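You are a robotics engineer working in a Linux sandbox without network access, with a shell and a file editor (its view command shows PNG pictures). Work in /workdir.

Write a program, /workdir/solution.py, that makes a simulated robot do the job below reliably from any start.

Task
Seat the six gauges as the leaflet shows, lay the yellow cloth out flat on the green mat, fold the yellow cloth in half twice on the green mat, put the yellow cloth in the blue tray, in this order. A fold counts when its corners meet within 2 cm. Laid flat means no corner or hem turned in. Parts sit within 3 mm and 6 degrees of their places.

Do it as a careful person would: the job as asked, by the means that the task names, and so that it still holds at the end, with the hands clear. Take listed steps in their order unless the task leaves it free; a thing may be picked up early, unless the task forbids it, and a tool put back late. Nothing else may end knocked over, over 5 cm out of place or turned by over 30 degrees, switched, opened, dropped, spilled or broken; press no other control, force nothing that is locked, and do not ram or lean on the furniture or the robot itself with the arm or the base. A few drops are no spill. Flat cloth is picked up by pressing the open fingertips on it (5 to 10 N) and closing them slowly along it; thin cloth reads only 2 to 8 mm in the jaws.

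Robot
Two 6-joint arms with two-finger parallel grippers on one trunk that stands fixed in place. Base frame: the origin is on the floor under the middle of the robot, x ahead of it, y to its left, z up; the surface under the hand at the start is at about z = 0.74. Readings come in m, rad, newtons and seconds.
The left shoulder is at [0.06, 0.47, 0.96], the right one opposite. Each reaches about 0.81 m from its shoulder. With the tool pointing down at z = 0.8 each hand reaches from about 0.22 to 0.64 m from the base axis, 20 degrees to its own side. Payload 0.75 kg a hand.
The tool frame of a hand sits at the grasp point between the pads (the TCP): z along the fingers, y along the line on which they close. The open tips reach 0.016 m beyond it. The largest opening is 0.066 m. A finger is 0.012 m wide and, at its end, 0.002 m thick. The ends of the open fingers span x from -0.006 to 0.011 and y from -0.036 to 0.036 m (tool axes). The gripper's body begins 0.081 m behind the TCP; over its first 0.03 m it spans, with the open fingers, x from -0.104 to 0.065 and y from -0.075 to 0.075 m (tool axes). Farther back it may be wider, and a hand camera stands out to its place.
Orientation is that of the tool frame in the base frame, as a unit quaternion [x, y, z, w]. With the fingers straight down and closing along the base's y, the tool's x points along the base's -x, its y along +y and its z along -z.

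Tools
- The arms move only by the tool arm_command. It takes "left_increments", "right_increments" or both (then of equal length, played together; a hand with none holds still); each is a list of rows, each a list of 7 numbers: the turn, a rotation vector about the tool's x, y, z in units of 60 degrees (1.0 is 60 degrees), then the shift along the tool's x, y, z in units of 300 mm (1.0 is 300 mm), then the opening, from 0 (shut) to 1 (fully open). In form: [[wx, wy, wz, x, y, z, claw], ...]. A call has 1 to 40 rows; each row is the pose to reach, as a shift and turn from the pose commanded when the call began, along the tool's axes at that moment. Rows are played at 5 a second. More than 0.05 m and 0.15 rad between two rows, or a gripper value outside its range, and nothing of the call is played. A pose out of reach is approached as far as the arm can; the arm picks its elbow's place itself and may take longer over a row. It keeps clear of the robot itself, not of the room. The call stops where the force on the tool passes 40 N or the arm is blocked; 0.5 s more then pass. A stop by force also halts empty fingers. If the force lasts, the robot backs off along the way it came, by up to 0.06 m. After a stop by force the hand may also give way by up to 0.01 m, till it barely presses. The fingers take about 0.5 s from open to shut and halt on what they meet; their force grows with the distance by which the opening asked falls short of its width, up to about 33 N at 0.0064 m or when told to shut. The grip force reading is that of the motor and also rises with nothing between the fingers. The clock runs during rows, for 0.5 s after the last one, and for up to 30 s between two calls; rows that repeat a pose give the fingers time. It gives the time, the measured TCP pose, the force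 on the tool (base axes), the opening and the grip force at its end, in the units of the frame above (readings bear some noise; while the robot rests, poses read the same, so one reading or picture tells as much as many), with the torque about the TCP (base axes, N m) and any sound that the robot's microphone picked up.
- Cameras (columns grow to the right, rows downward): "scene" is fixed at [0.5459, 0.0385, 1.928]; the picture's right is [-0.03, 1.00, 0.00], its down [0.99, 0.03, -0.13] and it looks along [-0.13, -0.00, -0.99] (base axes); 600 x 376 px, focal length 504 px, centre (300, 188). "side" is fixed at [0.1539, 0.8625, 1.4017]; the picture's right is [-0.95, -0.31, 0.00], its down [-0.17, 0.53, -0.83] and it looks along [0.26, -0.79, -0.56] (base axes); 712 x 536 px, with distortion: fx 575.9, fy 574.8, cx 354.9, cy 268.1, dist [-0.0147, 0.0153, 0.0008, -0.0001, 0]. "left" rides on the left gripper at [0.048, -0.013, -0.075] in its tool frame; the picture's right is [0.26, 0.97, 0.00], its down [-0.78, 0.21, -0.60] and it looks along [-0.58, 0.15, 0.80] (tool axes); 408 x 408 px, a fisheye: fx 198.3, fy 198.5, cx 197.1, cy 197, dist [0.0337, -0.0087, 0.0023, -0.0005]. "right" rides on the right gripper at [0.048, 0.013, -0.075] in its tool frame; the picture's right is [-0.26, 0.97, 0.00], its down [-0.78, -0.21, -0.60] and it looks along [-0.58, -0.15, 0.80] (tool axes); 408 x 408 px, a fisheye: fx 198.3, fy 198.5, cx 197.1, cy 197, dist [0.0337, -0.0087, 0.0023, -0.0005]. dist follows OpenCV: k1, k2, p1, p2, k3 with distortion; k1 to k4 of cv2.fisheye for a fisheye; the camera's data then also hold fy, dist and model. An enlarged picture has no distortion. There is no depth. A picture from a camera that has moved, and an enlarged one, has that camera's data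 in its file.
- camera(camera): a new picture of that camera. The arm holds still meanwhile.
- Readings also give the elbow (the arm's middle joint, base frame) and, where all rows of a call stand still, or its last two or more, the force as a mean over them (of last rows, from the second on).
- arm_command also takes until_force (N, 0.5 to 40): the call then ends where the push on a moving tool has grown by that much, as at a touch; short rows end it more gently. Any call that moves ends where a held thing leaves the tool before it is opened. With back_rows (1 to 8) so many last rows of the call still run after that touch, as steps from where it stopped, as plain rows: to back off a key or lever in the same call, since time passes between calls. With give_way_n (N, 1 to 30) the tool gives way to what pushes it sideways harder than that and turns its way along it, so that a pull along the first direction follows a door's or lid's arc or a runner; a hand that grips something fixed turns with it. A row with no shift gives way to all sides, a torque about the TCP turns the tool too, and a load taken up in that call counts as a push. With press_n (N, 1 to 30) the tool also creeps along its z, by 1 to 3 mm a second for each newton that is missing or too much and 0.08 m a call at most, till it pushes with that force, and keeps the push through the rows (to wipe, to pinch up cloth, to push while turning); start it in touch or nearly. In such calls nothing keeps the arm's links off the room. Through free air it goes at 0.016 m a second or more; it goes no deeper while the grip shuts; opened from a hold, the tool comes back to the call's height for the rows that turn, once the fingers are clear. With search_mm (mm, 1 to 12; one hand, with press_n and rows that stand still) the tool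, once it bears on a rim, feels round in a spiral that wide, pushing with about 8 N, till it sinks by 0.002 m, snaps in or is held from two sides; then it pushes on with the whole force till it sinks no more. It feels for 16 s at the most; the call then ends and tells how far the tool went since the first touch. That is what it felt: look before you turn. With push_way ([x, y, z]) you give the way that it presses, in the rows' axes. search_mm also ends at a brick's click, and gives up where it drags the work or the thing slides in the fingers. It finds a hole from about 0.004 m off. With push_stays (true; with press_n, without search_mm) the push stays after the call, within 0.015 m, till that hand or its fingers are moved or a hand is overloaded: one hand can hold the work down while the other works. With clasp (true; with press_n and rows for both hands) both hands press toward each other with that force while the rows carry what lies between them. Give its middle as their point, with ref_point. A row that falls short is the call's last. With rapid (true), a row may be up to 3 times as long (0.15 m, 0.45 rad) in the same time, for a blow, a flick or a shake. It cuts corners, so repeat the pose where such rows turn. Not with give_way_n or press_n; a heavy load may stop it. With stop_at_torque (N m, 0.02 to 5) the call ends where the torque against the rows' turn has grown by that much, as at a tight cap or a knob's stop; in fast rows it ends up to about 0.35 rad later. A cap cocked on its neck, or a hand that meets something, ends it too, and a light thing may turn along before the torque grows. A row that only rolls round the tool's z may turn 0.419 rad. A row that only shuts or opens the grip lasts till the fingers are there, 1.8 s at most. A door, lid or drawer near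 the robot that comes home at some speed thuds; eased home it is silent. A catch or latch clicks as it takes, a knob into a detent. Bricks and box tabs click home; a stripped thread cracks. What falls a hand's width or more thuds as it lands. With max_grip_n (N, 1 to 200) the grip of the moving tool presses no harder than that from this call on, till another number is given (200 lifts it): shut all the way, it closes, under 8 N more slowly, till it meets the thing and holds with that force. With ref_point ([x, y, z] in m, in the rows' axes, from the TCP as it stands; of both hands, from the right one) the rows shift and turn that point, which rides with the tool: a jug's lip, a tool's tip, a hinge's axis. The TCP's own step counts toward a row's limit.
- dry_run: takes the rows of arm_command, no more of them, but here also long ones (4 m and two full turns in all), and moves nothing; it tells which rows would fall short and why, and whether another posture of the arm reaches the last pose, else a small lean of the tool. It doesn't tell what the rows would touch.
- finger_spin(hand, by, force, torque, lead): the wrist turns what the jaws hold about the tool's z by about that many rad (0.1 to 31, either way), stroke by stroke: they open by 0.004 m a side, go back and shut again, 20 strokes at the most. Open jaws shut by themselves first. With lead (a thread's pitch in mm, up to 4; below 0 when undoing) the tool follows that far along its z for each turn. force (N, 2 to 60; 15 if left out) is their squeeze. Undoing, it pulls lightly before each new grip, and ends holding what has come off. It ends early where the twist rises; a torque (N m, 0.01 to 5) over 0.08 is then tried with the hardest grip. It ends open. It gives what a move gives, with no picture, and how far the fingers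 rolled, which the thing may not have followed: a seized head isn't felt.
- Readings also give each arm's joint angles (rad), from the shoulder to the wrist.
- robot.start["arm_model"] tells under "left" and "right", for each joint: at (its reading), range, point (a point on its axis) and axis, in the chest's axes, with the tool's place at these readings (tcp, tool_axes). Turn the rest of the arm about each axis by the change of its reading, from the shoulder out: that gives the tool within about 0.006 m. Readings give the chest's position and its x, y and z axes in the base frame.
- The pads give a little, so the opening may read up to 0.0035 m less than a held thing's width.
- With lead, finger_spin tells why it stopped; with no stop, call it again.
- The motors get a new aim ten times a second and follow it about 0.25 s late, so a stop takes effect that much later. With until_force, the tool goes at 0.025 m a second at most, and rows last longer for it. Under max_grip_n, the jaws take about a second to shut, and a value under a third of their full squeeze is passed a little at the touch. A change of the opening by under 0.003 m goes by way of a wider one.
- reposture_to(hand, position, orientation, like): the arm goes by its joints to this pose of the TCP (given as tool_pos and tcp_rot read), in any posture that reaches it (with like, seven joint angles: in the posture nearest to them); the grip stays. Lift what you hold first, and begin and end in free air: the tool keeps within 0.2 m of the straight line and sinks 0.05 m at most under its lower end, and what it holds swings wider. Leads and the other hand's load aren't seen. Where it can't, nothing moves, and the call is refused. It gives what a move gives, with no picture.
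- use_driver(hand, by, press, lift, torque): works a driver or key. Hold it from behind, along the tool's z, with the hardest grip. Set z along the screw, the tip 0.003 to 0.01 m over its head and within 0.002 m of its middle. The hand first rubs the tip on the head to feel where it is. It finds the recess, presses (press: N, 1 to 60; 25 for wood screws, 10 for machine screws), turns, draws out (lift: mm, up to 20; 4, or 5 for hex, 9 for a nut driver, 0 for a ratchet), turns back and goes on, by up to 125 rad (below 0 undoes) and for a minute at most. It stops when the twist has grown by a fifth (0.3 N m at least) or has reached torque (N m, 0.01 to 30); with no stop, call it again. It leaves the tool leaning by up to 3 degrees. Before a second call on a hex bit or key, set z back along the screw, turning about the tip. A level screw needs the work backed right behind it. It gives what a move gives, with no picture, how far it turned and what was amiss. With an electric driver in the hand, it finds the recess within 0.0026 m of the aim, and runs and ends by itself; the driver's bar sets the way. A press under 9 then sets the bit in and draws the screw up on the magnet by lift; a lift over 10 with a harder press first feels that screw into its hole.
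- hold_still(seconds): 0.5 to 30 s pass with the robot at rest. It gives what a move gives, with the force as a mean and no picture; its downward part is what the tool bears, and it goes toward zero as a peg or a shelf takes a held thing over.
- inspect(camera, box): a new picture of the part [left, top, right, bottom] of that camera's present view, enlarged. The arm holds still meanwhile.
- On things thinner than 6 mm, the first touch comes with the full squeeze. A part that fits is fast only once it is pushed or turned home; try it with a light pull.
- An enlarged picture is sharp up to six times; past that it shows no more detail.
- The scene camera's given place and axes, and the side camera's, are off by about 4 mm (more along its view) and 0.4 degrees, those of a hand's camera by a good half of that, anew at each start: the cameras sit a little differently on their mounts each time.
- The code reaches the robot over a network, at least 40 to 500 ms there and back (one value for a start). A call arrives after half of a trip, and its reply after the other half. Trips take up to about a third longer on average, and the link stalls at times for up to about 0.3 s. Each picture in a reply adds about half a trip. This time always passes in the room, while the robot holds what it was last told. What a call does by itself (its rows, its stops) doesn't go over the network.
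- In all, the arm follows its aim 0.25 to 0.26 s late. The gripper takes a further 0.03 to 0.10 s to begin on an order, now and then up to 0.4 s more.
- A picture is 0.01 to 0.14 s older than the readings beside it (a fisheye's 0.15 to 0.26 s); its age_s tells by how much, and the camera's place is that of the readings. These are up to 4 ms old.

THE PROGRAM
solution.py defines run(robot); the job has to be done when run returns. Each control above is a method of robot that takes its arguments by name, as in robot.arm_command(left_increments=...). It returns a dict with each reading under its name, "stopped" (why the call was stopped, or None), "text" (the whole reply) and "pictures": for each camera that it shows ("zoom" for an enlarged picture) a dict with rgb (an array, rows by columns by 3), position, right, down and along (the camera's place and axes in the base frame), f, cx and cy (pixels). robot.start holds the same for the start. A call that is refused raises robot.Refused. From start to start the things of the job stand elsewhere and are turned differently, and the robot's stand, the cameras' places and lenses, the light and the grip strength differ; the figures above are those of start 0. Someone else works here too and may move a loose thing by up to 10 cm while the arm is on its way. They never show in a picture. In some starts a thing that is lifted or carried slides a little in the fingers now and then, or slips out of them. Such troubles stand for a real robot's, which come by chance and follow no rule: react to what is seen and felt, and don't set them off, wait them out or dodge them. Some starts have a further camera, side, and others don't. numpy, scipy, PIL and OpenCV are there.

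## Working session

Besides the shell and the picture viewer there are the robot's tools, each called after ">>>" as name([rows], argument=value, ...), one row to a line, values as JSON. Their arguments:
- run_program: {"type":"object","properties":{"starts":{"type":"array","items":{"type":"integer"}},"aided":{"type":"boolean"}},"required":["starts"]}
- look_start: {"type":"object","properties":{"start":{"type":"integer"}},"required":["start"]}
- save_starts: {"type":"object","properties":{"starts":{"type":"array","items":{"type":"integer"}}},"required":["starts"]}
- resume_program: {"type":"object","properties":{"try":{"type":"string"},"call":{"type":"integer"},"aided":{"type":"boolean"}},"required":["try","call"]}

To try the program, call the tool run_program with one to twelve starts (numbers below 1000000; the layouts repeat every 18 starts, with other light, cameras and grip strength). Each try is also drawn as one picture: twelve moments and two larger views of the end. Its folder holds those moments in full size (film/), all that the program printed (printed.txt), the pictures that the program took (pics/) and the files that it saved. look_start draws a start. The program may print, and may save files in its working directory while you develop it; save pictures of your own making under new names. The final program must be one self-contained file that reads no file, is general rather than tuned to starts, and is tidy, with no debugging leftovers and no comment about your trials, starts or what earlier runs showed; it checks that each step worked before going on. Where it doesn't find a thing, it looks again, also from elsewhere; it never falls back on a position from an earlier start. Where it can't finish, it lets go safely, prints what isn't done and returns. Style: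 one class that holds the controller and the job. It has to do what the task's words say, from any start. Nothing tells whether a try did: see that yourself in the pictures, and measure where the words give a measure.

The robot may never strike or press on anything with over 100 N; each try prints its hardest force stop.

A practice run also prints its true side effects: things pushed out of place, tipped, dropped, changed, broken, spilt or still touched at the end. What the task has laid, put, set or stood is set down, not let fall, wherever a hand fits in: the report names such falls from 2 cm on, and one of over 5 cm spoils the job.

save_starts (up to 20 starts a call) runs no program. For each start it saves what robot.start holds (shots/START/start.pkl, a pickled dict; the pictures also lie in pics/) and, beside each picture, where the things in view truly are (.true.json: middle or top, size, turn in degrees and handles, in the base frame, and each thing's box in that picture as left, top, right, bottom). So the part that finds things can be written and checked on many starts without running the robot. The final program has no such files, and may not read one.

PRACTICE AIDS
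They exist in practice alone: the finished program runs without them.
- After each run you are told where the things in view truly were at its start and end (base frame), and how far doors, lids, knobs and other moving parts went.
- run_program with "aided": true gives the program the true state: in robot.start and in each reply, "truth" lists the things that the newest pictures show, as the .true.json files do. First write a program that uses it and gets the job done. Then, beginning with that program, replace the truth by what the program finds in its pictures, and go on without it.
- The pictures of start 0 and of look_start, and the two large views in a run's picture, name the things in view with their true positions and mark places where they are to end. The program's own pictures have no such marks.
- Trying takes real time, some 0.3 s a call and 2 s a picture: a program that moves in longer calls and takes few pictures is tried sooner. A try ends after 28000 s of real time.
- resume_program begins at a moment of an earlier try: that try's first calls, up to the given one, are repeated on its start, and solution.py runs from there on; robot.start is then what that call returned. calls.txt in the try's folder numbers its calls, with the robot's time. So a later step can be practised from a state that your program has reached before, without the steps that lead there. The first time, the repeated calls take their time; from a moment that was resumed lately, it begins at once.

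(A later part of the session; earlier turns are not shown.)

>>> run_program(starts=[96,97,98,99,100,101,102,103,104,105,106,107], aided=true)

```text
start 96: the program ran to its end; ended at 34 s after 22 calls; force stops 0; side effects: none; picture: runs/158_start96/film.png
truly, at the start (base frame, m): green plug gauge middle [0.294, 0.396, 0.778], turned 69.0 degrees; orange plug gauge middle [0.315, 0.206, 0.778], turned -22.0 degrees; blue plug gauge middle [0.388, 0.422, 0.778], turned 13.0 degrees; black plug gauge middle [0.303, 0.262, 0.778], turned -62.0 degrees; small ring gauge middle [0.421, 0.352, 0.748], turned 102.0 degrees; large ring gauge middle [0.43, 0.277, 0.75], turned -69.0 degrees; yellow cloth middle [0.384, -0.366, 0.762], its own corners [[0.311, -0.377, 0.755], [0.346, -0.46, 0.742], [0.34, -0.42, 0.781], [0.427, -0.267, 0.741]], 21% lying open; green mat top [0.461, -0.03, 0.743], turned 90.0 degrees; cloth tray top [0.586, -0.365, 0.744], turned -90.0 degrees; gauge stand middle [0.536, 0.305, 0.762], turned -90.0 degrees
truly, at the end (base frame, m): green plug gauge middle [0.294, 0.396, 0.778], turned 69.0 degrees; orange plug gauge middle [0.315, 0.206, 0.778], turned -22.0 degrees; blue plug gauge middle [0.388, 0.422, 0.778], turned 13.0 degrees; black plug gauge middle [0.303, 0.262, 0.778], turned -62.0 degrees; small ring gauge middle [0.421, 0.352, 0.748], turned 102.0 degrees; large ring gauge middle [0.43, 0.277, 0.75], turned -69.0 degrees; yellow cloth middle [0.384, -0.366, 0.762], its own corners [[0.311, -0.377, 0.755], [0.346, -0.46, 0.742], [0.34, -0.42, 0.781], [0.427, -0.267, 0.741]], 21% lying open; green mat top [0.461, -0.03, 0.743], turned 90.0 degrees; cloth tray top [0.586, -0.365, 0.744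], turned -90.0 degrees
Giving up: the holes and pegs of the gauge stand are not in view
Not done: seat the six gauges; lay the yellow cloth flat, fold it twice and put it in the blue tray

start 97: the program crashed; ended at 23 s after 19 calls; force stops 0; side effects: none; picture: runs/158_start97/film.png
truly, at the start (base frame, m): green plug gauge middle [0.484, 0.467, 0.778], turned 177.0 degrees; orange plug gauge middle [0.368, 0.253, 0.778], turned -34.0 degrees; blue plug gauge middle [0.544, 0.392, 0.778], turned 83.0 degrees; black plug gauge middle [0.435, 0.273, 0.778], turned -10.0 degrees; small ring gauge middle [0.456, 0.35, 0.748], turned 23.0 degrees; large ring gauge middle [0.429, 0.206, 0.75], turned -86.0 degrees; yellow cloth middle [0.392, -0.421, 0.762], its own corners [[0.32, -0.421, 0.77], [0.367, -0.497, 0.742], [0.356, -0.473, 0.777], [0.414, -0.316, 0.741]], 20% lying open; green mat top [0.511, -0.08, 0.743], turned 90.0 degrees; cloth tray top [0.636, -0.415, 0.744], turned -90.0 degrees; gauge stand middle [0.586, 0.255, 0.762], turned -90.0 degrees
truly, at the end (base frame, m): green plug gauge middle [0.484, 0.467, 0.778], turned 177.0 degrees; orange plug gauge middle [0.368, 0.253, 0.778], turned -34.0 degrees; blue plug gauge middle [0.544, 0.392, 0.778], turned 83.0 degrees; black plug gauge middle [0.435, 0.273, 0.778], turned -10.0 degrees; small ring gauge middle [0.456, 0.35, 0.748], turned 23.0 degrees; large ring gauge middle [0.429, 0.206, 0.75], turned -86.0 degrees; yellow cloth middle [0.392, -0.421, 0.762], its own corners [[0.32, -0.421, 0.77], [0.367, -0.497, 0.742], [0.356, -0.473, 0.777], [0.414, -0.316, 0.741]], 20% lying open; green mat top [0.511, -0.08, 0.743], turned 90.0 degrees; cloth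 tray top [0.636, -0.415, 0.744], turned -90.0 degrees; gauge stand middle [0.586, 0.255, 0.762], turned -90.0 degrees
Traceback (most recent call last):
  File "solution.py", line 2397, in run
    with contextlib.suppress(TimeoutError): j.run()
                                            ~~~~~^^
  File "solution.py", line 2232, in run
    step()
    ~~~~^^
  File "solution.py", line 1330, in seat_gauges
    self.save_state(f"g{self.robot._n}")  #dbg
    ~~~~~~~~~~~~~~~^^^^^^^^^^^^^^^^^^^^^
  File "solution.py", line 2269, in save_state
    pickle.dump({k: v for k, v in self.__dict__.items() if k not in ("robot", "_f", "_t", "_np", "_calls")}, open(f"state_{name}.pkl", "wb"))
    ~~~~~~~~~~~^^^^^^^^^^^^^^^^^^^^^^^^^^^^^^^^^^^^^^^^^^^^^^^^^^^^^^^^^^^^^^^^^^^^^^^^^^^^^^^^^^^^^^^^^^^^^^^^^^^^^^^^^^^^^^^^^^^^^^^^^^^^^^
_pickle.PicklingError: Can't pickle <class '<run_path>.Trouble'>: import of module '<run_path>' failed

start 98: the program crashed; ended at 21 s after 21 calls; force stops 0; side effects: none; picture: runs/158_start98/film.png
truly, at the start (base frame, m): green plug gauge middle [0.49, 0.268, 0.778], turned -117.0 degrees; orange plug gauge middle [0.486, 0.221, 0.778], turned 19.0 degrees; blue plug gauge middle [0.332, 0.305, 0.778], turned -124.0 degrees; black plug gauge middle [0.34, 0.245, 0.778], turned -2.0 degrees; small ring gauge middle [0.446, 0.375, 0.748], turned 133.0 degrees; large ring gauge middle [0.476, 0.478, 0.75], turned 43.0 degrees; yellow cloth middle [0.382, -0.397, 0.761], its own corners [[0.317, -0.393, 0.763], [0.343, -0.469, 0.742], [0.319, -0.442, 0.769], [0.428, -0.301, 0.741]], 20% lying open; green mat top [0.511, -0.03, 0.743], turned 90.0 degrees; cloth tray top [0.636, -0.365, 0.744], turned -90.0 degrees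; gauge stand middle [0.586, 0.305, 0.762], turned -90.0 degrees
truly, at the end (base frame, m): green plug gauge middle [0.49, 0.268, 0.778], turned -117.0 degrees; orange plug gauge middle [0.486, 0.221, 0.778], turned 19.0 degrees; blue plug gauge middle [0.332, 0.305, 0.778], turned -124.0 degrees; black plug gauge middle [0.34, 0.245, 0.778], turned -2.0 degrees; small ring gauge middle [0.446, 0.375, 0.748], turned 133.0 degrees; large ring gauge middle [0.476, 0.478, 0.75], turned 43.0 degrees; yellow cloth middle [0.382, -0.397, 0.761], its own corners [[0.317, -0.393, 0.763], [0.343, -0.469, 0.742], [0.319, -0.442, 0.769], [0.428, -0.301, 0.741]], 20% lying open; green mat top [0.511, -0.03, 0.743], turned 90.0 degrees; cloth tray top [0.636, -0.365, 0.744], turned -90.0 degrees; gauge stand middle [0.586, 0.305, 0.762], turned -90.0 degrees
Traceback (most recent call last):
  File "solution.py", line 2397, in run
    with contextlib.suppress(TimeoutError): j.run()
                                            ~~~~~^^
  File "solution.py", line 2232, in run
    step()
    ~~~~^^
  File "solution.py", line 1330, in seat_gauges
    self.save_state(f"g{self.robot._n}")  #dbg
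    ~~~~~~~~~~~~~~~^^^^^^^^^^^^^^^^^^^^^
  File "solution.py", line 2269, in save_state
    pickle.dump({k: v for k, v in self.__dict__.items() if k not in ("robot", "_f", "_t", "_np", "_calls")}, open(f"state_{name}.pkl", "wb"))
    ~~~~~~~~~~~^^^^^^^^^^^^^^^^^^^^^^^^^^^^^^^^^^^^^^^^^^^^^^^^^^^^^^^^^^^^^^^^^^^^^^^^^^^^^^^^^^^^^^^^^^^^^^^^^^^^^^^^^^^^^^^^^^^^^^^^^^^^^^
_pickle.PicklingError: Can't pickle <class '<run_path>.Trouble'>: import of module '<run_path>' failed

start 99: the program crashed; ended at 23 s after 19 calls; force stops 0; side effects: none; picture: runs/158_start99/film.png
truly, at the start (base frame, m): green plug gauge middle [0.307, 0.277, 0.778], turned 156.0 degrees; orange plug gauge middle [0.371, 0.408, 0.778], turned 45.0 degrees; blue plug gauge middle [0.406, 0.279, 0.778], turned -116.0 degrees; black plug gauge middle [0.29, 0.517, 0.778], turned -46.0 degrees; small ring gauge middle [0.443, 0.486, 0.748], turned 22.0 degrees; large ring gauge middle [0.301, 0.215, 0.75], turned 109.0 degrees; yellow cloth middle [0.4, -0.42, 0.763], its own corners [[0.307, -0.442, 0.751], [0.355, -0.51, 0.742], [0.355, -0.478, 0.781], [0.47, -0.29, 0.743]], 25% lying open; green mat top [0.461, -0.03, 0.743], turned 90.0 degrees; cloth tray top [0.586, -0.365, 0.744], turned -90.0 degrees; gauge stand middle [0.536, 0.305, 0.762], turned -90.0 degrees
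truly, at the end (base frame, m): green plug gauge middle [0.307, 0.277, 0.778], turned 156.0 degrees; orange plug gauge middle [0.371, 0.408, 0.778], turned 45.0 degrees; blue plug gauge middle [0.406, 0.279, 0.778], turned -116.0 degrees; black plug gauge middle [0.29, 0.517, 0.778], turned -46.0 degrees; small ring gauge middle [0.443, 0.486, 0.748], turned 22.0 degrees; large ring gauge middle [0.301, 0.215, 0.75], turned 109.0 degrees; yellow cloth middle [0.4, -0.42, 0.763], its own corners [[0.307, -0.442, 0.751], [0.355, -0.51, 0.742], [0.355, -0.478, 0.781], [0.47, -0.29, 0.743]], 25% lying open; green mat top [0.461, -0.03, 0.743], turned 90.0 degrees; cloth tray top [0.586, -0.365, 0.744], turned -90.0 degrees; gauge stand middle [0.536, 0.305, 0.762], turned -90.0 degrees
Traceback (most recent call last):
  File "solution.py", line 2397, in run
    with contextlib.suppress(TimeoutError): j.run()
                                            ~~~~~^^
  File "solution.py", line 2232, in run
    step()
    ~~~~^^
  File "solution.py", line 1330, in seat_gauges
    self.save_state(f"g{self.robot._n}")  #dbg
    ~~~~~~~~~~~~~~~^^^^^^^^^^^^^^^^^^^^^
  File "solution.py", line 2269, in save_state
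    pickle.dump({k: v for k, v in self.__dict__.items() if k not in ("robot", "_f", "_t", "_np", "_calls")}, open(f"state_{name}.pkl", "wb"))
    ~~~~~~~~~~~^^^^^^^^^^^^^^^^^^^^^^^^^^^^^^^^^^^^^^^^^^^^^^^^^^^^^^^^^^^^^^^^^^^^^^^^^^^^^^^^^^^^^^^^^^^^^^^^^^^^^^^^^^^^^^^^^^^^^^^^^^^^^^
_pickle.PicklingError: Can't pickle <class '<run_path>.Trouble'>: import of module '<run_path>' failed

start 100: the program crashed; ended at 24 s after 20 calls; force stops 0; side effects: none; picture: runs/158_start100/film.png
truly, at the start (base frame, m): green plug gauge middle [0.439, 0.33, 0.778], turned -18.0 degrees; orange plug gauge middle [0.383, 0.235, 0.778], turned 7.0 degrees; blue plug gauge middle [0.54, 0.399, 0.778], turned 71.0 degrees; black plug gauge middle [0.468, 0.26, 0.778], turned 7.0 degrees; small ring gauge middle [0.485, 0.468, 0.748], turned 75.0 degrees; large ring gauge middle [0.53, 0.251, 0.75], turned 88.0 degrees; yellow cloth middle [0.457, -0.421, 0.761], its own corners [[0.392, -0.425, 0.773], [0.47, -0.495, 0.742], [0.448, -0.486, 0.743], [0.451, -0.3, 0.741]], 21% lying open; green mat top [0.561, -0.03, 0.743], turned 90.0 degrees; cloth tray top [0.686, -0.365, 0.744], turned -90.0 degrees; gauge stand middle [0.636, 0.305, 0.762], turned -90.0 degrees
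truly, at the end (base frame, m): green plug gauge middle [0.439, 0.33, 0.778], turned -18.0 degrees; orange plug gauge middle [0.383, 0.235, 0.778], turned 7.0 degrees; blue plug gauge middle [0.54, 0.399, 0.778], turned 71.0 degrees; black plug gauge middle [0.468, 0.26, 0.778], turned 7.0 degrees; small ring gauge middle [0.485, 0.468, 0.748], turned 75.0 degrees; large ring gauge middle [0.53, 0.251, 0.75], turned 88.0 degrees; yellow cloth middle [0.457, -0.421, 0.761], its own corners [[0.392, -0.425, 0.773], [0.47, -0.495, 0.742], [0.448, -0.486, 0.743], [0.451, -0.3, 0.741]], 21% lying open; green mat top [0.561, -0.03, 0.743], turned 90.0 degrees; cloth tray top [0.686, -0.365, 0.744], turned -90.0 degrees; gauge stand middle [0.636, 0.305, 0.762], turned -90.0 degrees; leaflet middle [0.864, 0.035, 0.873], turned -90.0 degrees
Traceback (most recent call last):
  File "solution.py", line 2397, in run
    with contextlib.suppress(TimeoutError): j.run()
                                            ~~~~~^^
  File "solution.py", line 2232, in run
    step()
    ~~~~^^
  File "solution.py", line 1330, in seat_gauges
    self.save_state(f"g{self.robot._n}")  #dbg
    ~~~~~~~~~~~~~~~^^^^^^^^^^^^^^^^^^^^^
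  File "solution.py", line 2269, in save_state
    pickle.dump({k: v for k, v in self.__dict__.items() if k not in ("robot", "_f", "_t", "_np", "_calls")}, open(f"state_{name}.pkl", "wb"))
    ~~~~~~~~~~~^^^^^^^^^^^^^^^^^^^^^^^^^^^^^^^^^^^^^^^^^^^^^^^^^^^^^^^^^^^^^^^^^^^^^^^^^^^^^^^^^^^^^^^^^^^^^^^^^^^^^^^^^^^^^^^^^^^^^^^^^^^^^^
_pickle.PicklingError: Can't pickle <class '<run_path>.Trouble'>: import of module '<run_path>' failed

start 101: the program crashed; ended at 22 s after 19 calls; force stops 0; side effects: none; picture: runs/158_start101/film.png
truly, at the start (base frame, m): green plug gauge middle [0.415, 0.409, 0.778], turned 58.0 degrees; orange plug gauge middle [0.345, 0.155, 0.778], turned -159.0 degrees; blue plug gauge middle [0.331, 0.231, 0.778], turned 63.0 degrees; black plug gauge middle [0.43, 0.14, 0.778], turned 1.0 degrees; small ring gauge middle [0.335, 0.406, 0.748], turned -140.0 degrees; large ring gauge middle [0.422, 0.241, 0.75], turned 90.0 degrees; yellow cloth middle [0.362, -0.429, 0.763], its own corners [[0.284, -0.436, 0.756], [0.348, -0.496, 0.742], [0.31, -0.474, 0.768], [0.378, -0.315, 0.741]], 20% lying open; green mat top [0.461, -0.08, 0.743], turned 90.0 degrees; cloth tray top [0.586, -0.415, 0.744], turned -90.0 degrees; gauge stand middle [0.536, 0.255, 0.762], turned -90.0 degrees; blue tray middle [0.586, -0.415, 0.755], turned -90.0 degrees; knurled spindle nut middle [0.506, 0.49, 0.749], turned -90.0 degrees; leaflet middle [0.802, -0.054, 0.873], turned -95.0 degrees
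truly, at the end (base frame, m): green plug gauge middle [0.415, 0.409, 0.778], turned 58.0 degrees; orange plug gauge middle [0.345, 0.155, 0.778], turned -159.0 degrees; blue plug gauge middle [0.331, 0.231, 0.778], turned 63.0 degrees; black plug gauge middle [0.43, 0.14, 0.778], turned 1.0 degrees; small ring gauge middle [0.335, 0.406, 0.748], turned -140.0 degrees; large ring gauge middle [0.422, 0.241, 0.75], turned 90.0 degrees; yellow cloth middle [0.362, -0.429, 0.763], its own corners [[0.284, -0.436, 0.756], [0.348, -0.496, 0.742], [0.31, -0.474, 0.768], [0.378, -0.315, 0.741]], 20% lying open; green mat top [0.461, -0.08, 0.743], turned 90.0 degrees; cloth tray top [0.586, -0.415, 0.744], turned -90.0 degrees; gauge stand middle [0.536, 0.255, 0.762], turned -90.0 degrees
Traceback (most recent call last):
  File "solution.py", line 2397, in run
    with contextlib.suppress(TimeoutError): j.run()
                                            ~~~~~^^
  File "solution.py", line 2232, in run
    step()
    ~~~~^^
  File "solution.py", line 1330, in seat_gauges
    self.save_state(f"g{self.robot._n}")  #dbg
    ~~~~~~~~~~~~~~~^^^^^^^^^^^^^^^^^^^^^
  File "solution.py", line 2269, in save_state
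    pickle.dump({k: v for k, v in self.__dict__.items() if k not in ("robot", "_f", "_t", "_np", "_calls")}, open(f"state_{name}.pkl", "wb"))
    ~~~~~~~~~~~^^^^^^^^^^^^^^^^^^^^^^^^^^^^^^^^^^^^^^^^^^^^^^^^^^^^^^^^^^^^^^^^^^^^^^^^^^^^^^^^^^^^^^^^^^^^^^^^^^^^^^^^^^^^^^^^^^^^^^^^^^^^^^
_pickle.PicklingError: Can't pickle <class '<run_path>.Trouble'>: import of module '<run_path>' failed

start 102: the program crashed; ended at 36 s after 26 calls; force stops 0; side effects: none; picture: runs/158_start102/film.png
truly, at the start (base frame, m): green plug gauge middle [0.332, 0.485, 0.778], turned -101.0 degrees; orange plug gauge middle [0.366, 0.378, 0.778], turned 106.0 degrees; blue plug gauge middle [0.48, 0.399, 0.778], turned 97.0 degrees; black plug gauge middle [0.334, 0.264, 0.778], turned -15.0 degrees; small ring gauge middle [0.461, 0.469, 0.748], turned -41.0 degrees; large ring gauge middle [0.438, 0.297, 0.75], turned 126.0 degrees; yellow cloth middle [0.408, -0.368, 0.761], its own corners [[0.333, -0.391, 0.744], [0.402, -0.44, 0.742], [0.384, -0.418, 0.787], [0.423, -0.282, 0.745]], 19% lying open; green mat top [0.511, 0.02, 0.743], turned 90.0 degrees; cloth tray top [0.636, -0.315, 0.744], turned -90.0 degrees; gauge stand middle [0.586, 0.355, 0.762], turned -90.0 degrees
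truly, at the end (base frame, m): green plug gauge middle [0.332, 0.485, 0.778], turned -101.0 degrees; orange plug gauge middle [0.366, 0.378, 0.778], turned 106.0 degrees; blue plug gauge middle [0.48, 0.399, 0.778], turned 97.0 degrees; black plug gauge middle [0.334, 0.264, 0.778], turned -15.0 degrees; small ring gauge middle [0.461, 0.469, 0.748], turned -41.0 degrees; large ring gauge middle [0.438, 0.297, 0.75], turned 126.0 degrees; yellow cloth middle [0.408, -0.368, 0.761], its own corners [[0.333, -0.391, 0.744], [0.402, -0.44, 0.742], [0.384, -0.418, 0.787], [0.423, -0.282, 0.745]], 19% lying open; green mat top [0.511, 0.02, 0.743], turned 90.0 degrees; cloth tray top [0.636, -0.315, 0.744], turned -90.0 degrees; gauge stand middle [0.586, 0.355, 0.762], turned -90.0 degrees; knurled spindle nut middle [0.556, 0.59, 0.749], turned -90.0 degrees; ball bearing middle [0.416, 0.672, 0.746], turned -91.0 degrees
Traceback (most recent call last):
  File "solution.py", line 2397, in run
    with contextlib.suppress(TimeoutError): j.run()
                                            ~~~~~^^
  File "solution.py", line 2232, in run
    step()
    ~~~~^^
  File "solution.py", line 1330, in seat_gauges
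    self.save_state(f"g{self.robot._n}")  #dbg
    ~~~~~~~~~~~~~~~^^^^^^^^^^^^^^^^^^^^^
  File "solution.py", line 2269, in save_state
    pickle.dump({k: v for k, v in self.__dict__.items() if k not in ("robot", "_f", "_t", "_np", "_calls")}, open(f"state_{name}.pkl", "wb"))
    ~~~~~~~~~~~^^^^^^^^^^^^^^^^^^^^^^^^^^^^^^^^^^^^^^^^^^^^^^^^^^^^^^^^^^^^^^^^^^^^^^^^^^^^^^^^^^^^^^^^^^^^^^^^^^^^^^^^^^^^^^^^^^^^^^^^^^^^^^
_pickle.PicklingError: Can't pickle <class '<run_path>.Trouble'>: import of module '<run_path>' failed

start 103: the program crashed; ended at 21 s after 19 calls; force stops 0; side effects: none; picture: runs/158_start103/film.png
truly, at the start (base frame, m): green plug gauge middle [0.359, 0.174, 0.778], turned -91.0 degrees; orange plug gauge middle [0.333, 0.307, 0.778], turned -92.0 degrees; blue plug gauge middle [0.471, 0.324, 0.778], turned 86.0 degrees; black plug gauge middle [0.445, 0.153, 0.778], turned -140.0 degrees; small ring gauge middle [0.463, 0.446, 0.748], turned -178.0 degrees; large ring gauge middle [0.409, 0.326, 0.75], turned -81.0 degrees; yellow cloth middle [0.409, -0.432, 0.763], its own corners [[0.337, -0.394, 0.744], [0.349, -0.484, 0.742], [0.338, -0.452, 0.766], [0.486, -0.335, 0.748]], 19% lying open; green mat top [0.511, -0.08, 0.743], turned 90.0 degrees; cloth tray top [0.636, -0.415, 0.744], turned -90.0 degrees
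truly, at the end (base frame, m): green plug gauge middle [0.359, 0.174, 0.778], turned -91.0 degrees; orange plug gauge middle [0.333, 0.307, 0.778], turned -92.0 degrees; blue plug gauge middle [0.471, 0.324, 0.778], turned 86.0 degrees; black plug gauge middle [0.445, 0.153, 0.778], turned -140.0 degrees; small ring gauge middle [0.463, 0.446, 0.748], turned -178.0 degrees; large ring gauge middle [0.409, 0.326, 0.75], turned -81.0 degrees; yellow cloth middle [0.409, -0.432, 0.763], its own corners [[0.337, -0.394, 0.744], [0.349, -0.484, 0.742], [0.338, -0.452, 0.766], [0.486, -0.335, 0.748]], 19% lying open; green mat top [0.511, -0.08, 0.743], turned 90.0 degrees; cloth tray top [0.636, -0.415, 0.744], turned -90.0 degrees; gauge stand middle [0.586, 0.255, 0.762], turned -90.0 degrees
Traceback (most recent call last):
  File "solution.py", line 2397, in run
    with contextlib.suppress(TimeoutError): j.run()
                                            ~~~~~^^
  File "solution.py", line 2232, in run
    step()
    ~~~~^^
  File "solution.py", line 1330, in seat_gauges
    self.save_state(f"g{self.robot._n}")  #dbg
    ~~~~~~~~~~~~~~~^^^^^^^^^^^^^^^^^^^^^
  File "solution.py", line 2269, in save_state
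    pickle.dump({k: v for k, v in self.__dict__.items() if k not in ("robot", "_f", "_t", "_np", "_calls")}, open(f"state_{name}.pkl", "wb"))
    ~~~~~~~~~~~^^^^^^^^^^^^^^^^^^^^^^^^^^^^^^^^^^^^^^^^^^^^^^^^^^^^^^^^^^^^^^^^^^^^^^^^^^^^^^^^^^^^^^^^^^^^^^^^^^^^^^^^^^^^^^^^^^^^^^^^^^^^^^
_pickle.PicklingError: Can't pickle <class '<run_path>.Trouble'>: import of module '<run_path>' failed

start 104: the program crashed; ended at 23 s after 21 calls; force stops 0; side effects: none; picture: runs/158_start104/film.png
truly, at the start (base frame, m): green plug gauge middle [0.35, 0.393, 0.778], turned 177.0 degrees; orange plug gauge middle [0.418, 0.213, 0.781], turned -116.0 degrees; blue plug gauge middle [0.476, 0.512, 0.778], turned -85.0 degrees; black plug gauge middle [0.399, 0.496, 0.778], turned -141.0 degrees; small ring gauge middle [0.483, 0.32, 0.748], turned 43.0 degrees; large ring gauge middle [0.402, 0.31, 0.75], turned -91.0 degrees; yellow cloth middle [0.394, -0.362, 0.764], its own corners [[0.318, -0.344, 0.757], [0.355, -0.442, 0.742], [0.347, -0.409, 0.781], [0.435, -0.266, 0.741]], 21% lying open; green mat top [0.511, 0.02, 0.743], turned 90.0 degrees; cloth tray top [0.636, -0.315, 0.744], turned -90.0 degrees; gauge stand middle [0.586, 0.355, 0.762], turned -90.0 degrees
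truly, at the end (base frame, m): green plug gauge middle [0.35, 0.393, 0.778], turned 177.0 degrees; orange plug gauge middle [0.418, 0.213, 0.781], turned -116.0 degrees; blue plug gauge middle [0.476, 0.512, 0.778], turned -85.0 degrees; black plug gauge middle [0.399, 0.496, 0.778], turned -141.0 degrees; small ring gauge middle [0.483, 0.32, 0.748], turned 43.0 degrees; large ring gauge middle [0.402, 0.31, 0.75], turned -91.0 degrees; yellow cloth middle [0.394, -0.362, 0.764], its own corners [[0.318, -0.344, 0.757], [0.355, -0.442, 0.742], [0.347, -0.409, 0.781], [0.435, -0.266, 0.741]], 21% lying open; green mat top [0.511, 0.02, 0.743], turned 90.0 degrees; cloth tray top [0.636, -0.315, 0.744], turned -90.0 degrees; gauge stand middle [0.586, 0.355, 0.762], turned -90.0 degrees
Traceback (most recent call last):
  File "solution.py", line 2397, in run
    with contextlib.suppress(TimeoutError): j.run()
                                            ~~~~~^^
  File "solution.py", line 2232, in run
    step()
    ~~~~^^
  File "solution.py", line 1330, in seat_gauges
    self.save_state(f"g{self.robot._n}")  #dbg
    ~~~~~~~~~~~~~~~^^^^^^^^^^^^^^^^^^^^^
  File "solution.py", line 2269, in save_state
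    pickle.dump({k: v for k, v in self.__dict__.items() if k not in ("robot", "_f", "_t", "_np", "_calls")}, open(f"state_{name}.pkl", "wb"))
    ~~~~~~~~~~~^^^^^^^^^^^^^^^^^^^^^^^^^^^^^^^^^^^^^^^^^^^^^^^^^^^^^^^^^^^^^^^^^^^^^^^^^^^^^^^^^^^^^^^^^^^^^^^^^^^^^^^^^^^^^^^^^^^^^^^^^^^^^^
_pickle.PicklingError: Can't pickle <class '<run_path>.Trouble'>: import of module '<run_path>' failed

start 105: the program crashed; ended at 24 s after 19 calls; force stops 0; side effects: none; picture: runs/158_start105/film.png
truly, at the start (base frame, m): green plug gauge middle [0.438, 0.48, 0.778], turned -110.0 degrees; orange plug gauge middle [0.315, 0.436, 0.778], turned 6.0 degrees; blue plug gauge middle [0.32, 0.218, 0.778], turned 172.0 degrees; black plug gauge middle [0.373, 0.493, 0.778], turned 66.0 degrees; small ring gauge middle [0.355, 0.381, 0.748], turned -170.0 degrees; large ring gauge middle [0.398, 0.239, 0.75], turned 81.0 degrees; yellow cloth middle [0.332, -0.375, 0.765], its own corners [[0.259, -0.36, 0.77], [0.308, -0.45, 0.742], [0.286, -0.42, 0.764], [0.373, -0.27, 0.741]], 18% lying open; green mat top [0.461, -0.03, 0.743], turned 90.0 degrees; cloth tray top [0.586, -0.365, 0.744], turned -90.0 degrees; gauge stand middle [0.536, 0.305, 0.762], turned -90.0 degrees
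truly, at the end (base frame, m): green plug gauge middle [0.438, 0.48, 0.778], turned -110.0 degrees; orange plug gauge middle [0.315, 0.436, 0.778], turned 6.0 degrees; blue plug gauge middle [0.32, 0.218, 0.778], turned 172.0 degrees; black plug gauge middle [0.373, 0.493, 0.778], turned 66.0 degrees; small ring gauge middle [0.355, 0.381, 0.748], turned -170.0 degrees; large ring gauge middle [0.398, 0.239, 0.75], turned 81.0 degrees; yellow cloth middle [0.332, -0.375, 0.765], its own corners [[0.259, -0.36, 0.77], [0.308, -0.45, 0.742], [0.286, -0.42, 0.764], [0.373, -0.27, 0.741]], 18% lying open; green mat top [0.461, -0.03, 0.743], turned 90.0 degrees; cloth tray top [0.586, -0.365, 0.744], turned -90.0 degrees; gauge stand middle [0.536, 0.305, 0.762], turned -90.0 degrees
Traceback (most recent call last):
  File "solution.py", line 2397, in run
    with contextlib.suppress(TimeoutError): j.run()
                                            ~~~~~^^
  File "solution.py", line 2232, in run
    step()
    ~~~~^^
  File "solution.py", line 1330, in seat_gauges
    self.save_state(f"g{self.robot._n}")  #dbg
    ~~~~~~~~~~~~~~~^^^^^^^^^^^^^^^^^^^^^
  File "solution.py", line 2269, in save_state
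    pickle.dump({k: v for k, v in self.__dict__.items() if k not in ("robot", "_f", "_t", "_np", "_calls")}, open(f"state_{name}.pkl", "wb"))
    ~~~~~~~~~~~^^^^^^^^^^^^^^^^^^^^^^^^^^^^^^^^^^^^^^^^^^^^^^^^^^^^^^^^^^^^^^^^^^^^^^^^^^^^^^^^^^^^^^^^^^^^^^^^^^^^^^^^^^^^^^^^^^^^^^^^^^^^^^
_pickle.PicklingError: Can't pickle <class '<run_path>.Trouble'>: import of module '<run_path>' failed

start 106: the program crashed; ended at 23 s after 21 calls; force stops 0; side effects: none; picture: runs/158_start106/film.png
truly, at the start (base frame, m): green plug gauge middle [0.338, 0.543, 0.778], turned -98.0 degrees; orange plug gauge middle [0.458, 0.4, 0.778], turned -89.0 degrees; blue plug gauge middle [0.478, 0.53, 0.778], turned 167.0 degrees; black plug gauge middle [0.407, 0.16, 0.781], turned 106.0 degrees; small ring gauge middle [0.359, 0.411, 0.748], turned -135.0 degrees; large ring gauge middle [0.369, 0.298, 0.75], turned 19.0 degrees; yellow cloth middle [0.426, -0.344, 0.762], its own corners [[0.357, -0.361, 0.767], [0.436, -0.405, 0.742], [0.392, -0.397, 0.786], [0.451, -0.241, 0.741]], 20% lying open; green mat top [0.511, 0.02, 0.743], turned 90.0 degrees; cloth tray top [0.636, -0.315, 0.744], turned -90.0 degrees; gauge stand middle [0.586, 0.355, 0.762], turned -90.0 degrees; knurled spindle nut middle [0.556, 0.59, 0.749], turned -90.0 degrees; ball bearing middle [0.415, 0.672, 0.746], turned -91.0 degrees; encoder disc middle [0.512, 0.676, 0.746], turned -86.0 degrees; spindle housing middle [0.608, 0.669, 0.773], turned -97.0 degrees
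truly, at the end (base frame, m): green plug gauge middle [0.338, 0.543, 0.778], turned -98.0 degrees; orange plug gauge middle [0.458, 0.4, 0.778], turned -89.0 degrees; blue plug gauge middle [0.478, 0.53, 0.778], turned 167.0 degrees; black plug gauge middle [0.407, 0.16, 0.781], turned 106.0 degrees; small ring gauge middle [0.359, 0.411, 0.748], turned -135.0 degrees; large ring gauge middle [0.369, 0.298, 0.75], turned 19.0 degrees; yellow cloth middle [0.426, -0.344, 0.762], its own corners [[0.357, -0.361, 0.767], [0.436, -0.405, 0.742], [0.392, -0.397, 0.786], [0.451, -0.241, 0.741]], 20% lying open; green mat top [0.511, 0.02, 0.743], turned 90.0 degrees; cloth tray top [0.636, -0.315, 0.744], turned -90.0 degrees; gauge stand middle [0.586, 0.355, 0.762], turned -90.0 degrees
Traceback (most recent call last):
  File "solution.py", line 2397, in run
    with contextlib.suppress(TimeoutError): j.run()
                                            ~~~~~^^
  File "solution.py", line 2232, in run
    step()
    ~~~~^^
  File "solution.py", line 1330, in seat_gauges
    self.save_state(f"g{self.robot._n}")  #dbg
    ~~~~~~~~~~~~~~~^^^^^^^^^^^^^^^^^^^^^
  File "solution.py", line 2269, in save_state
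    pickle.dump({k: v for k, v in self.__dict__.items() if k not in ("robot", "_f", "_t", "_np", "_calls")}, open(f"state_{name}.pkl", "wb"))
    ~~~~~~~~~~~^^^^^^^^^^^^^^^^^^^^^^^^^^^^^^^^^^^^^^^^^^^^^^^^^^^^^^^^^^^^^^^^^^^^^^^^^^^^^^^^^^^^^^^^^^^^^^^^^^^^^^^^^^^^^^^^^^^^^^^^^^^^^^
_pickle.PicklingError: Can't pickle <class '<run_path>.Trouble'>: import of module '<run_path>' failed

start 107: the program crashed; ended at 28 s after 21 calls; force stops 0; side effects: none; picture: runs/158_start107/film.png
truly, at the start (base frame, m): green plug gauge middle [0.506, 0.319, 0.778], turned -67.0 degrees; orange plug gauge middle [0.402, 0.352, 0.778], turned -3.0 degrees; blue plug gauge middle [0.618, 0.44, 0.778], turned -175.0 degrees; black plug gauge middle [0.472, 0.488, 0.778], turned 120.0 degrees; small ring gauge middle [0.433, 0.279, 0.748], turned -109.0 degrees; large ring gauge middle [0.522, 0.233, 0.75], turned -77.0 degrees; yellow cloth middle [0.497, -0.386, 0.764], its own corners [[0.4, -0.36, 0.753], [0.467, -0.468, 0.742], [0.448, -0.445, 0.771], [0.538, -0.296, 0.744]], 19% lying open; green mat top [0.561, -0.03, 0.743], turned 90.0 degrees; cloth tray top [0.686, -0.365, 0.744], turned -90.0 degrees; blue tray middle [0.686, -0.365, 0.755], turned -90.0 degrees
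truly, at the end (base frame, m): green plug gauge middle [0.506, 0.319, 0.778], turned -67.0 degrees; orange plug gauge middle [0.402, 0.352, 0.778], turned -3.0 degrees; blue plug gauge middle [0.618, 0.44, 0.778], turned -175.0 degrees; black plug gauge middle [0.472, 0.488, 0.778], turned 120.0 degrees; small ring gauge middle [0.433, 0.279, 0.748], turned -109.0 degrees; large ring gauge middle [0.522, 0.233, 0.75], turned -77.0 degrees; yellow cloth middle [0.497, -0.386, 0.764], its own corners [[0.4, -0.36, 0.753], [0.467, -0.468, 0.742], [0.448, -0.445, 0.771], [0.538, -0.296, 0.744]], 19% lying open; green mat top [0.561, -0.03, 0.743], turned 90.0 degrees; cloth tray top [0.686, -0.365, 0.744], turned -90.0 degrees; gauge stand middle [0.636, 0.305, 0.762], turned -90.0 degrees
Traceback (most recent call last):
  File "solution.py", line 2397, in run
    with contextlib.suppress(TimeoutError): j.run()
                                            ~~~~~^^
  File "solution.py", line 2232, in run
    step()
    ~~~~^^
  File "solution.py", line 1330, in seat_gauges
    self.save_state(f"g{self.robot._n}")  #dbg
    ~~~~~~~~~~~~~~~^^^^^^^^^^^^^^^^^^^^^
  File "solution.py", line 2269, in save_state
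    pickle.dump({k: v for k, v in self.__dict__.items() if k not in ("robot", "_f", "_t", "_np", "_calls")}, open(f"state_{name}.pkl", "wb"))
    ~~~~~~~~~~~^^^^^^^^^^^^^^^^^^^^^^^^^^^^^^^^^^^^^^^^^^^^^^^^^^^^^^^^^^^^^^^^^^^^^^^^^^^^^^^^^^^^^^^^^^^^^^^^^^^^^^^^^^^^^^^^^^^^^^^^^^^^^^
_pickle.PicklingError: Can't pickle <class '<run_path>.Trouble'>: import of module '<run_path>' failed
```

```bash
cd /workdir; sed -i 's/if k not in ("robot", "_f"/if k not in ("robot", "mishaps", "_f"/' src/dbg.py; cat runs/158_start96/log.txt | cut -c1-200 | tail -12; ls runs/158_start96 runs/158_start96/pics | tr '\n' ' '; sed -n 1,175p src/p4_gauges.py
```

```text
[c14 t20 w17] mv 7 l:[0.362,0.14,0.919] e[-0.1,0.1,-0.6] F[3,-4,0] w65.9 g0.0 r:[0.362,-0.2,0.92] e[0.3,-0.1,0.4] F[12,8,-4] w65.9 g0.1
[c15 t20 w18] locate left 0.75 [-0.0493 -1.4423 0.8464] [0.0525 0.0314 0.0639]
[c16 t20 w19] locate right 0.81 [0.5 0. 1.5] [0.2882 0.0767 0.101 ]
[c16 t20 w19] dump gauges
[c16 t20 w20] stand [0.1812 0.1693 0.2576 0.1899 0.4927 0.4322] [0.5373 0.3034] -0.1047
[c16 t20 w20] FAILED the holes and pegs of the gauge stand are not in view
[c17 t22 w20] mv 1 l:[0.361,0.139,0.92] e[-0.6,-0.5,-0.5] F[4,-5,-3] w65.9 g0.0
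[c18 t24 w21] mv 3 l:[0.361,0.14,0.92] e[-0.5,-0.1,-0.4] F[7,-8,0] w15.8 g0.1 r:[0.362,-0.2,0.921] e[-0.3,-0.1,1.3] F[2,1,-2] w16.0 g0.2 {'max_grip_n': 200}
[c19 t27 w22] mv 5 l:[0.362,0.14,0.919] e[0.1,0.7,-1.1] F[4,-3,-3] w32.9 g0.1 r:[0.362,-0.2,0.921] e[-0.1,-0.2,1.3] F[2,1,0] w32.9 g0.1
[c20 t29 w23] mv 6 l:[0.361,0.145,0.991] e[0.3,1.2,-0.9] F[0,0,-10] w32.9 g0.1 r:[0.361,-0.205,0.99] e[0.5,-0.9,-1.1] F[-1,0,-10] w32.9 g0.0
[c21 t31 w24] mv 3 l:[0.361,0.145,0.993] e[0.7,0.6,2.0] F[4,-4,-6] w0.0 g26.0 r:[0.362,-0.207,0.992] e[1.5,-2.3,0.1] F[0,-1,-10] w0.0 g25.7 {'max_grip_n': 200}
[c22 t34 w25] mv 10 l:[0.153,0.22,1.06] e[2.7,-0.0,-0.0] F[4,-13,5] w0.0 g26.5 r:[0.152,-0.22,1.061] e[1.8,-0.0,0.8] F[5,13,5] w0.0 g26.0
runs/158_start96: calls.pkl calls.txt d_0016_gauges.pkl film film.png log.txt pics printed.txt solution.py  runs/158_start96/pics: 000_left.json 000_left.png 000_right.json 000_right.png 000_scene.json 000_scene.png 000_side.json 000_side.png 002_scene.json 002_scene.png 003_zoom.json 003_zoom.png 004_zoom.json 004_zoom.png 006_left.json 006_left.png 007_right.json 007_right.png 010_left.json 010_left.png 011_right.json 011_right.png 014_left.json 014_left.png 015_right.json 015_right.png 017_left.json 017_left.png 018_right.json 018_right.png #BEGIN CONSTANTS
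STAND_TOP = 0.77
PEG_TOP = 0.784
STAND_SIZE = np.array([0.112, 0.208])
PLUG_FOOT = 0.022
HANDLE_MIDDLE = 0.045
Gauge = namedtuple("Gauge", "name radius height bore seat seat_radius seat_z rim_z")
GAUGES = (Gauge("green plug", 0.010, 0.076, 0, (0.030, 0.076), 0.0105, 0.754, STAND_TOP),
          Gauge("orange plug", 0.012, 0.076, 0, (0.030, 0.028), 0.0125, 0.754, STAND_TOP),
          Gauge("blue plug", 0.014, 0.076, 0, (0.030, -0.022), 0.0145, 0.754, STAND_TOP),
          Gauge("black plug", 0.016, 0.076, 0, (0.030, -0.074), 0.0165, 0.754, STAND_TOP),
          Gauge("small ring", 0.0215, 0.016, 0.009, (-0.025, 0.048), 0.0086, STAND_TOP, PEG_TOP),
          Gauge("large ring", 0.0265, 0.020, 0.014, (-0.025, -0.044), 0.0136, STAND_TOP, PEG_TOP))
PAD = np.array([0.002, 0.0, 0.008])
ENTRY_LEAN = 10
MOST_GAUGE_ROUNDS = 20
#END CONSTANTS
    # ---------------------------------------------------------------- seeing the gauges

    @staticmethod
    def edge_field(image):
        """Edges as complex numbers with their direction doubled, about 1 strong along their ridge."""
        down, across = np.gradient(np.log(blur(image.astype(np.float32), 1.0) + 10), axis=(0, 1))
        field = ((down + 1j * across) ** 2).sum(-1)
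        return field / (cv2.dilate(np.abs(field).astype(np.float32), disc(3)) + 0.02 ** 2)

    def is_steel(self, rgb):
        red, yellow, light = self.tints(rgb)
        return (red > -0.2) & (red < 0.11) & (yellow < 0.15) & (yellow > -0.3) & (light > 4.3)

    def find_circle(self, pictures, guess, reach, z, radii, steel=None, step=0.0005, avoid=()):
        """The best place near a guess for concentric level circles with, perhaps, a band of steel: place and score."""
        half = np.ceil((np.ones(2) * reach + max(radii)) / step).astype(int) + 4
        points = self.plane(np.asarray(guess)[:2] - half * step, 2 * half + 1, z, step)
        image = self.mosaic(pictures, points)
        field = self.edge_field(image)
        size = int(max(radii) / step) + 2
        offset = np.arange(-size, size + 1)[:, None] + 1j * np.arange(-size, size + 1)
        rings = sum(np.clip(1 - np.abs(np.abs(offset) - radius / step), 0, 1) for radius in radii)
        kernel = rings / rings.sum() * np.exp(2j * np.angle(offset))
        score = sum(cv2.filter2D(part(field).astype(np.float32), -1, part(kernel)) for part in (np.real, np.imag))
        if steel:
            band = (np.abs(offset) * step > steel[0]) & (np.abs(offset) * step < steel[1])
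            score *= cv2.filter2D(self.is_steel(image).astype(np.float32), -1, band / band.sum())
        score[(np.abs(points[..., :2] - guess[:2]) > reach).any(-1)] = 0
        for middle, radius in avoid:
            score[length(points[..., :2] - middle[:2]) < radius] = 0
        row, column = np.clip(np.unravel_index(score.argmax(), score.shape), 1, np.array(score.shape) - 2)
        near = np.s_[row - 1:row + 2, column - 1:column + 2]
        weight = (score[near] - score[near].min() + 1e-9) ** 2
        return (points[near][..., :2] * weight[..., None]).sum((0, 1)) / weight.sum(), float(score.max())

    def find_gauge(self, pictures, gauge, foot, reach, **more):
        """Where near a guess an upright gauge has its foot, going by its top face: place and score."""
        radii = [gauge.radius, gauge.bore] if gauge.bore else [gauge.radius]
        steel = (max(gauge.bore + 0.002, 0.65 * gauge.radius), gauge.radius - 0.0012)
        place, score = self.find_circle(pictures, foot, reach, foot[2] + gauge.height, radii, steel, **more)
        return at(place, foot[2]), score

    def seat(self, gauge):
        """Where the foot of a seated gauge is."""
        middle, yaw = self.stand
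        return at(middle + gauge.seat @ np.array([way(yaw), way(yaw + 90)]), gauge.seat_z)

    def fit_seats(self, pictures, reach):
        """Fits the stand to its holes and pegs, or to the gauges that sit there. Returns how well each fits."""
        layout, found = np.array([complex(*gauge.seat) for gauge in GAUGES]), []
        for gauge in GAUGES:
            empty = self.find_circle(pictures, self.seat(gauge), reach, gauge.rim_z, [gauge.seat_radius])
            found.append(max(empty, self.find_gauge(pictures, gauge, self.seat(gauge), reach), key=lambda hit: hit[1]))
        marks, scores = np.array([complex(*place[:2]) for place, _ in found]), np.array([score for _, score in found])
        weights = scores ** 4 + 1e-9
        for _ in range(6):
            middles = np.average(layout, weights=weights), np.average(marks, weights=weights)
            spin = np.exp(1j * np.angle((weights * np.conj(layout - middles[0]) * (marks - middles[1])).sum()))
            middle = middles[1] - spin * middles[0]
            weights = scores ** 4 / (1 + (np.abs(middle + spin * layout - marks) / 0.001) ** 2) + 1e-9
        self.stand = np.array([middle.real, middle.imag]), np.degrees(np.angle(spin))
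        return weights ** 0.25

    def find_stand(self, pictures):
        """Finds the brown stand from above."""
        points = self.plane(self.mat + [-0.22, 0.04], (215, 300), STAND_TOP, 0.002)
        red, yellow, light = self.tints(self.mosaic(pictures, points))
        brown = ((red > 0.06) & (red > yellow) & (light < 5.05) & (light > 3.6)).astype(np.uint8)
        brown = largest_blob(cv2.morphologyEx(brown, cv2.MORPH_OPEN, disc(2)))
        if brown.sum() * 0.002 ** 2 < 0.006:
            raise Trouble("the gauge stand is not in view")
        middle, size, angle = cv2.minAreaRect(points[brown][:, :2].astype(np.float32))
        fits = []
        for yaw in angle + 90 * (size[0] > size[1]) + np.array([0, 180]):
            self.stand = np.array(middle), yaw
            fits.append(([self.fit_seats(pictures, reach) for reach in (0.012, 0.003)][-1], self.stand))
        quality, self.stand = max(fits, key=lambda fit: fit[0].sum())
        self.log("stand", quality, *self.stand)  #dbg
        if (quality > 0.4).sum() < 3:
            raise Trouble("the holes and pegs of the gauge stand are not in view")

    def fit_edges(self, picture, edges, moves, spans, doubts):
        """Lays a model's edges, given as pairs of close points, on those of a picture. Each move tells how
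        the points shift with one parameter. Returns the parameters and how well each point then fits."""
        field = self.edge_field(cv2.resize(picture["rgb"], None, fx=2, fy=2, interpolation=cv2.INTER_CUBIC))
        along = np.diff(self.project(picture, edges), axis=1)[:, 0] @ [1j, 1]
        crossing = -np.conj(along / np.abs(along)) ** 2
        moves = np.array([np.broadcast_to(move, edges[:, 0].shape) for move in moves])

        def fits(changes):
            pixels = 2 * self.project(picture, edges[:, 0] + np.tensordot(changes, moves, 1)) + 0.5
            return (ndimage.map_coordinates(field, [pixels[..., 1], pixels[..., 0]], order=1) * crossing).real

        def search(change, chosen, scale, count):
            changes = np.tile(change, (count ** len(chosen), 1))
            grid = list(itertools.product(np.linspace(-scale, scale, count), repeat=len(chosen)))
            changes[:, list(chosen)] += np.array(spans)[list(chosen)] * grid
            scores = fits(changes).mean(1) - 0.01 * np.log1p((changes / doubts) ** 2).sum(1)
            return scores.max(), changes[scores.argmax()]

        results = []
        for order in ((0, 1), (2, 3)), ((2, 3), (0, 1)), ((0, 2), (1, 3)):
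            change = np.zeros(len(moves))
            for chosen in order:
                change = search(change, chosen, 1, 37)[1]
            results.append(search(search(change, (0, 1, 2), 0.2, 9)[1], range(3, len(moves)), 0.3, 9))
        change = max(results, key=lambda result: result[0])[1]
        for scale, chosen in itertools.product((0.15, 0.06, 0.03), itertools.combinations(range(len(moves)), 2)):
            change = search(change, chosen, scale, 7)[1]
        return change, fits(change[None])[0]

    @staticmethod
    def arc(middle, radius, front, side, angles):
        """Edges along a circle."""
        return [[middle + radius * way(angle + nudge) @ [front, side] for nudge in (0, 1)] for angle in angles]

    def fit_stand(self, picture):
        """Fits the stand to a hand camera's picture. Returns how much higher than known it seems from there."""
        middle, yaw = self.stand
        edges = []
        for side in range(4):
            out, along = at(way(yaw + 90 * side), 0), at(way(yaw + 90 * side + 90), 0)
            centre, half = at(middle, 0) + out * STAND_SIZE[side % 2] / 2, STAND_SIZE[1 - side % 2] / 2 - 0.01
            for z in [STAND_TOP] + [TABLE_Z] * int((picture["place"] - centre) @ out > 0.01):
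                edges += [centre + z * UP + np.outer([slide, slide + 0.001], along) for slide in np.arange(-half, half, 0.004)]
        for gauge in GAUGES:
            edges += self.arc(at(self.seat(gauge), gauge.rim_z), gauge.seat_radius, *np.eye(3)[:2], range(0, 360, 20))
        edges = np.array(edges)
        edges = edges[length(self.project(picture, edges[:, 0]) - picture["centre"]) < 205]
        below = at(picture["place"], STAND_TOP)
        change, fits = self.fit_edges(picture, edges, [*np.eye(3)[:2], np.cross(UP, edges[:, 0] - below), UP],
                                      [0.007, 0.007, 0.05, 0.004], [0.004, 0.004, 0.02, 0.002])
        self.log("fit stand", change * [1e3, 1e3, 57.3, 1e3], (fits > 0.6).sum(), len(fits))  #dbg
        if (fits > 0.6).sum() < max(28, 0.15 * len(fits)):
            raise Trouble("the gauge stand is no longer where it stood")
        self.stand = middle + change[:2] + change[2] * np.cross(UP, at(middle, 0) - below)[:2], yaw + np.degrees(change[2])
        return change[3]

    def fit_held(self, picture, gauge):
        """Fits the held gauge's rims to a picture, to renew its foot and its axis in the tool's axes."""
        place, axes = self.tool_pose("left", picture)
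        up = axes @ self.held[1]
        top = place + axes @ self.held[0] + gauge.height * up
        side = unit(np.cross(up, picture["place"] - top))
        front = np.cross(side, up)
        rims = [(0, gauge.radius, 180), (gauge.height, gauge.radius, 66)]
        rims += [(0, gauge.bore, 180)] if gauge.bore else [(0.008, gauge.radius, 60), (gauge.height - PLUG_FOOT, gauge.radius, 110)]
        edges = np.concatenate([self.arc(top - depth * up, radius, front, side, range(-half, half, 6))
                                for depth, radius, half in rims])
        pad = place + axes @ PAD
        moves = [axes[:, 0], axes[:, 2], *(np.cross(axis, edges[:, 0] - pad) for axis in (side, front)), axes[:, 1]]
        change, fits = self.fit_edges(picture, edges, moves, [0.012, 0.012, 0.3, 0.15, 0.002], [0.002, 0.002, 0.05, 0.03, 0.001])
        self.log("held", gauge.name, change * [1e3, 1e3, 57.3, 57.3, 1e3], fits.mean())  #dbg
        if fits.mean() < 0.27:
            raise Trouble(f"the {gauge.name} gauge has shifted in the fingers")
        swing = turn(change[2:4] @ [side, front] @ axes)
        self.held = PAD + swing @ (self.held[0] - PAD) + change[[0, 4, 1]], swing @ self.held[1]
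```

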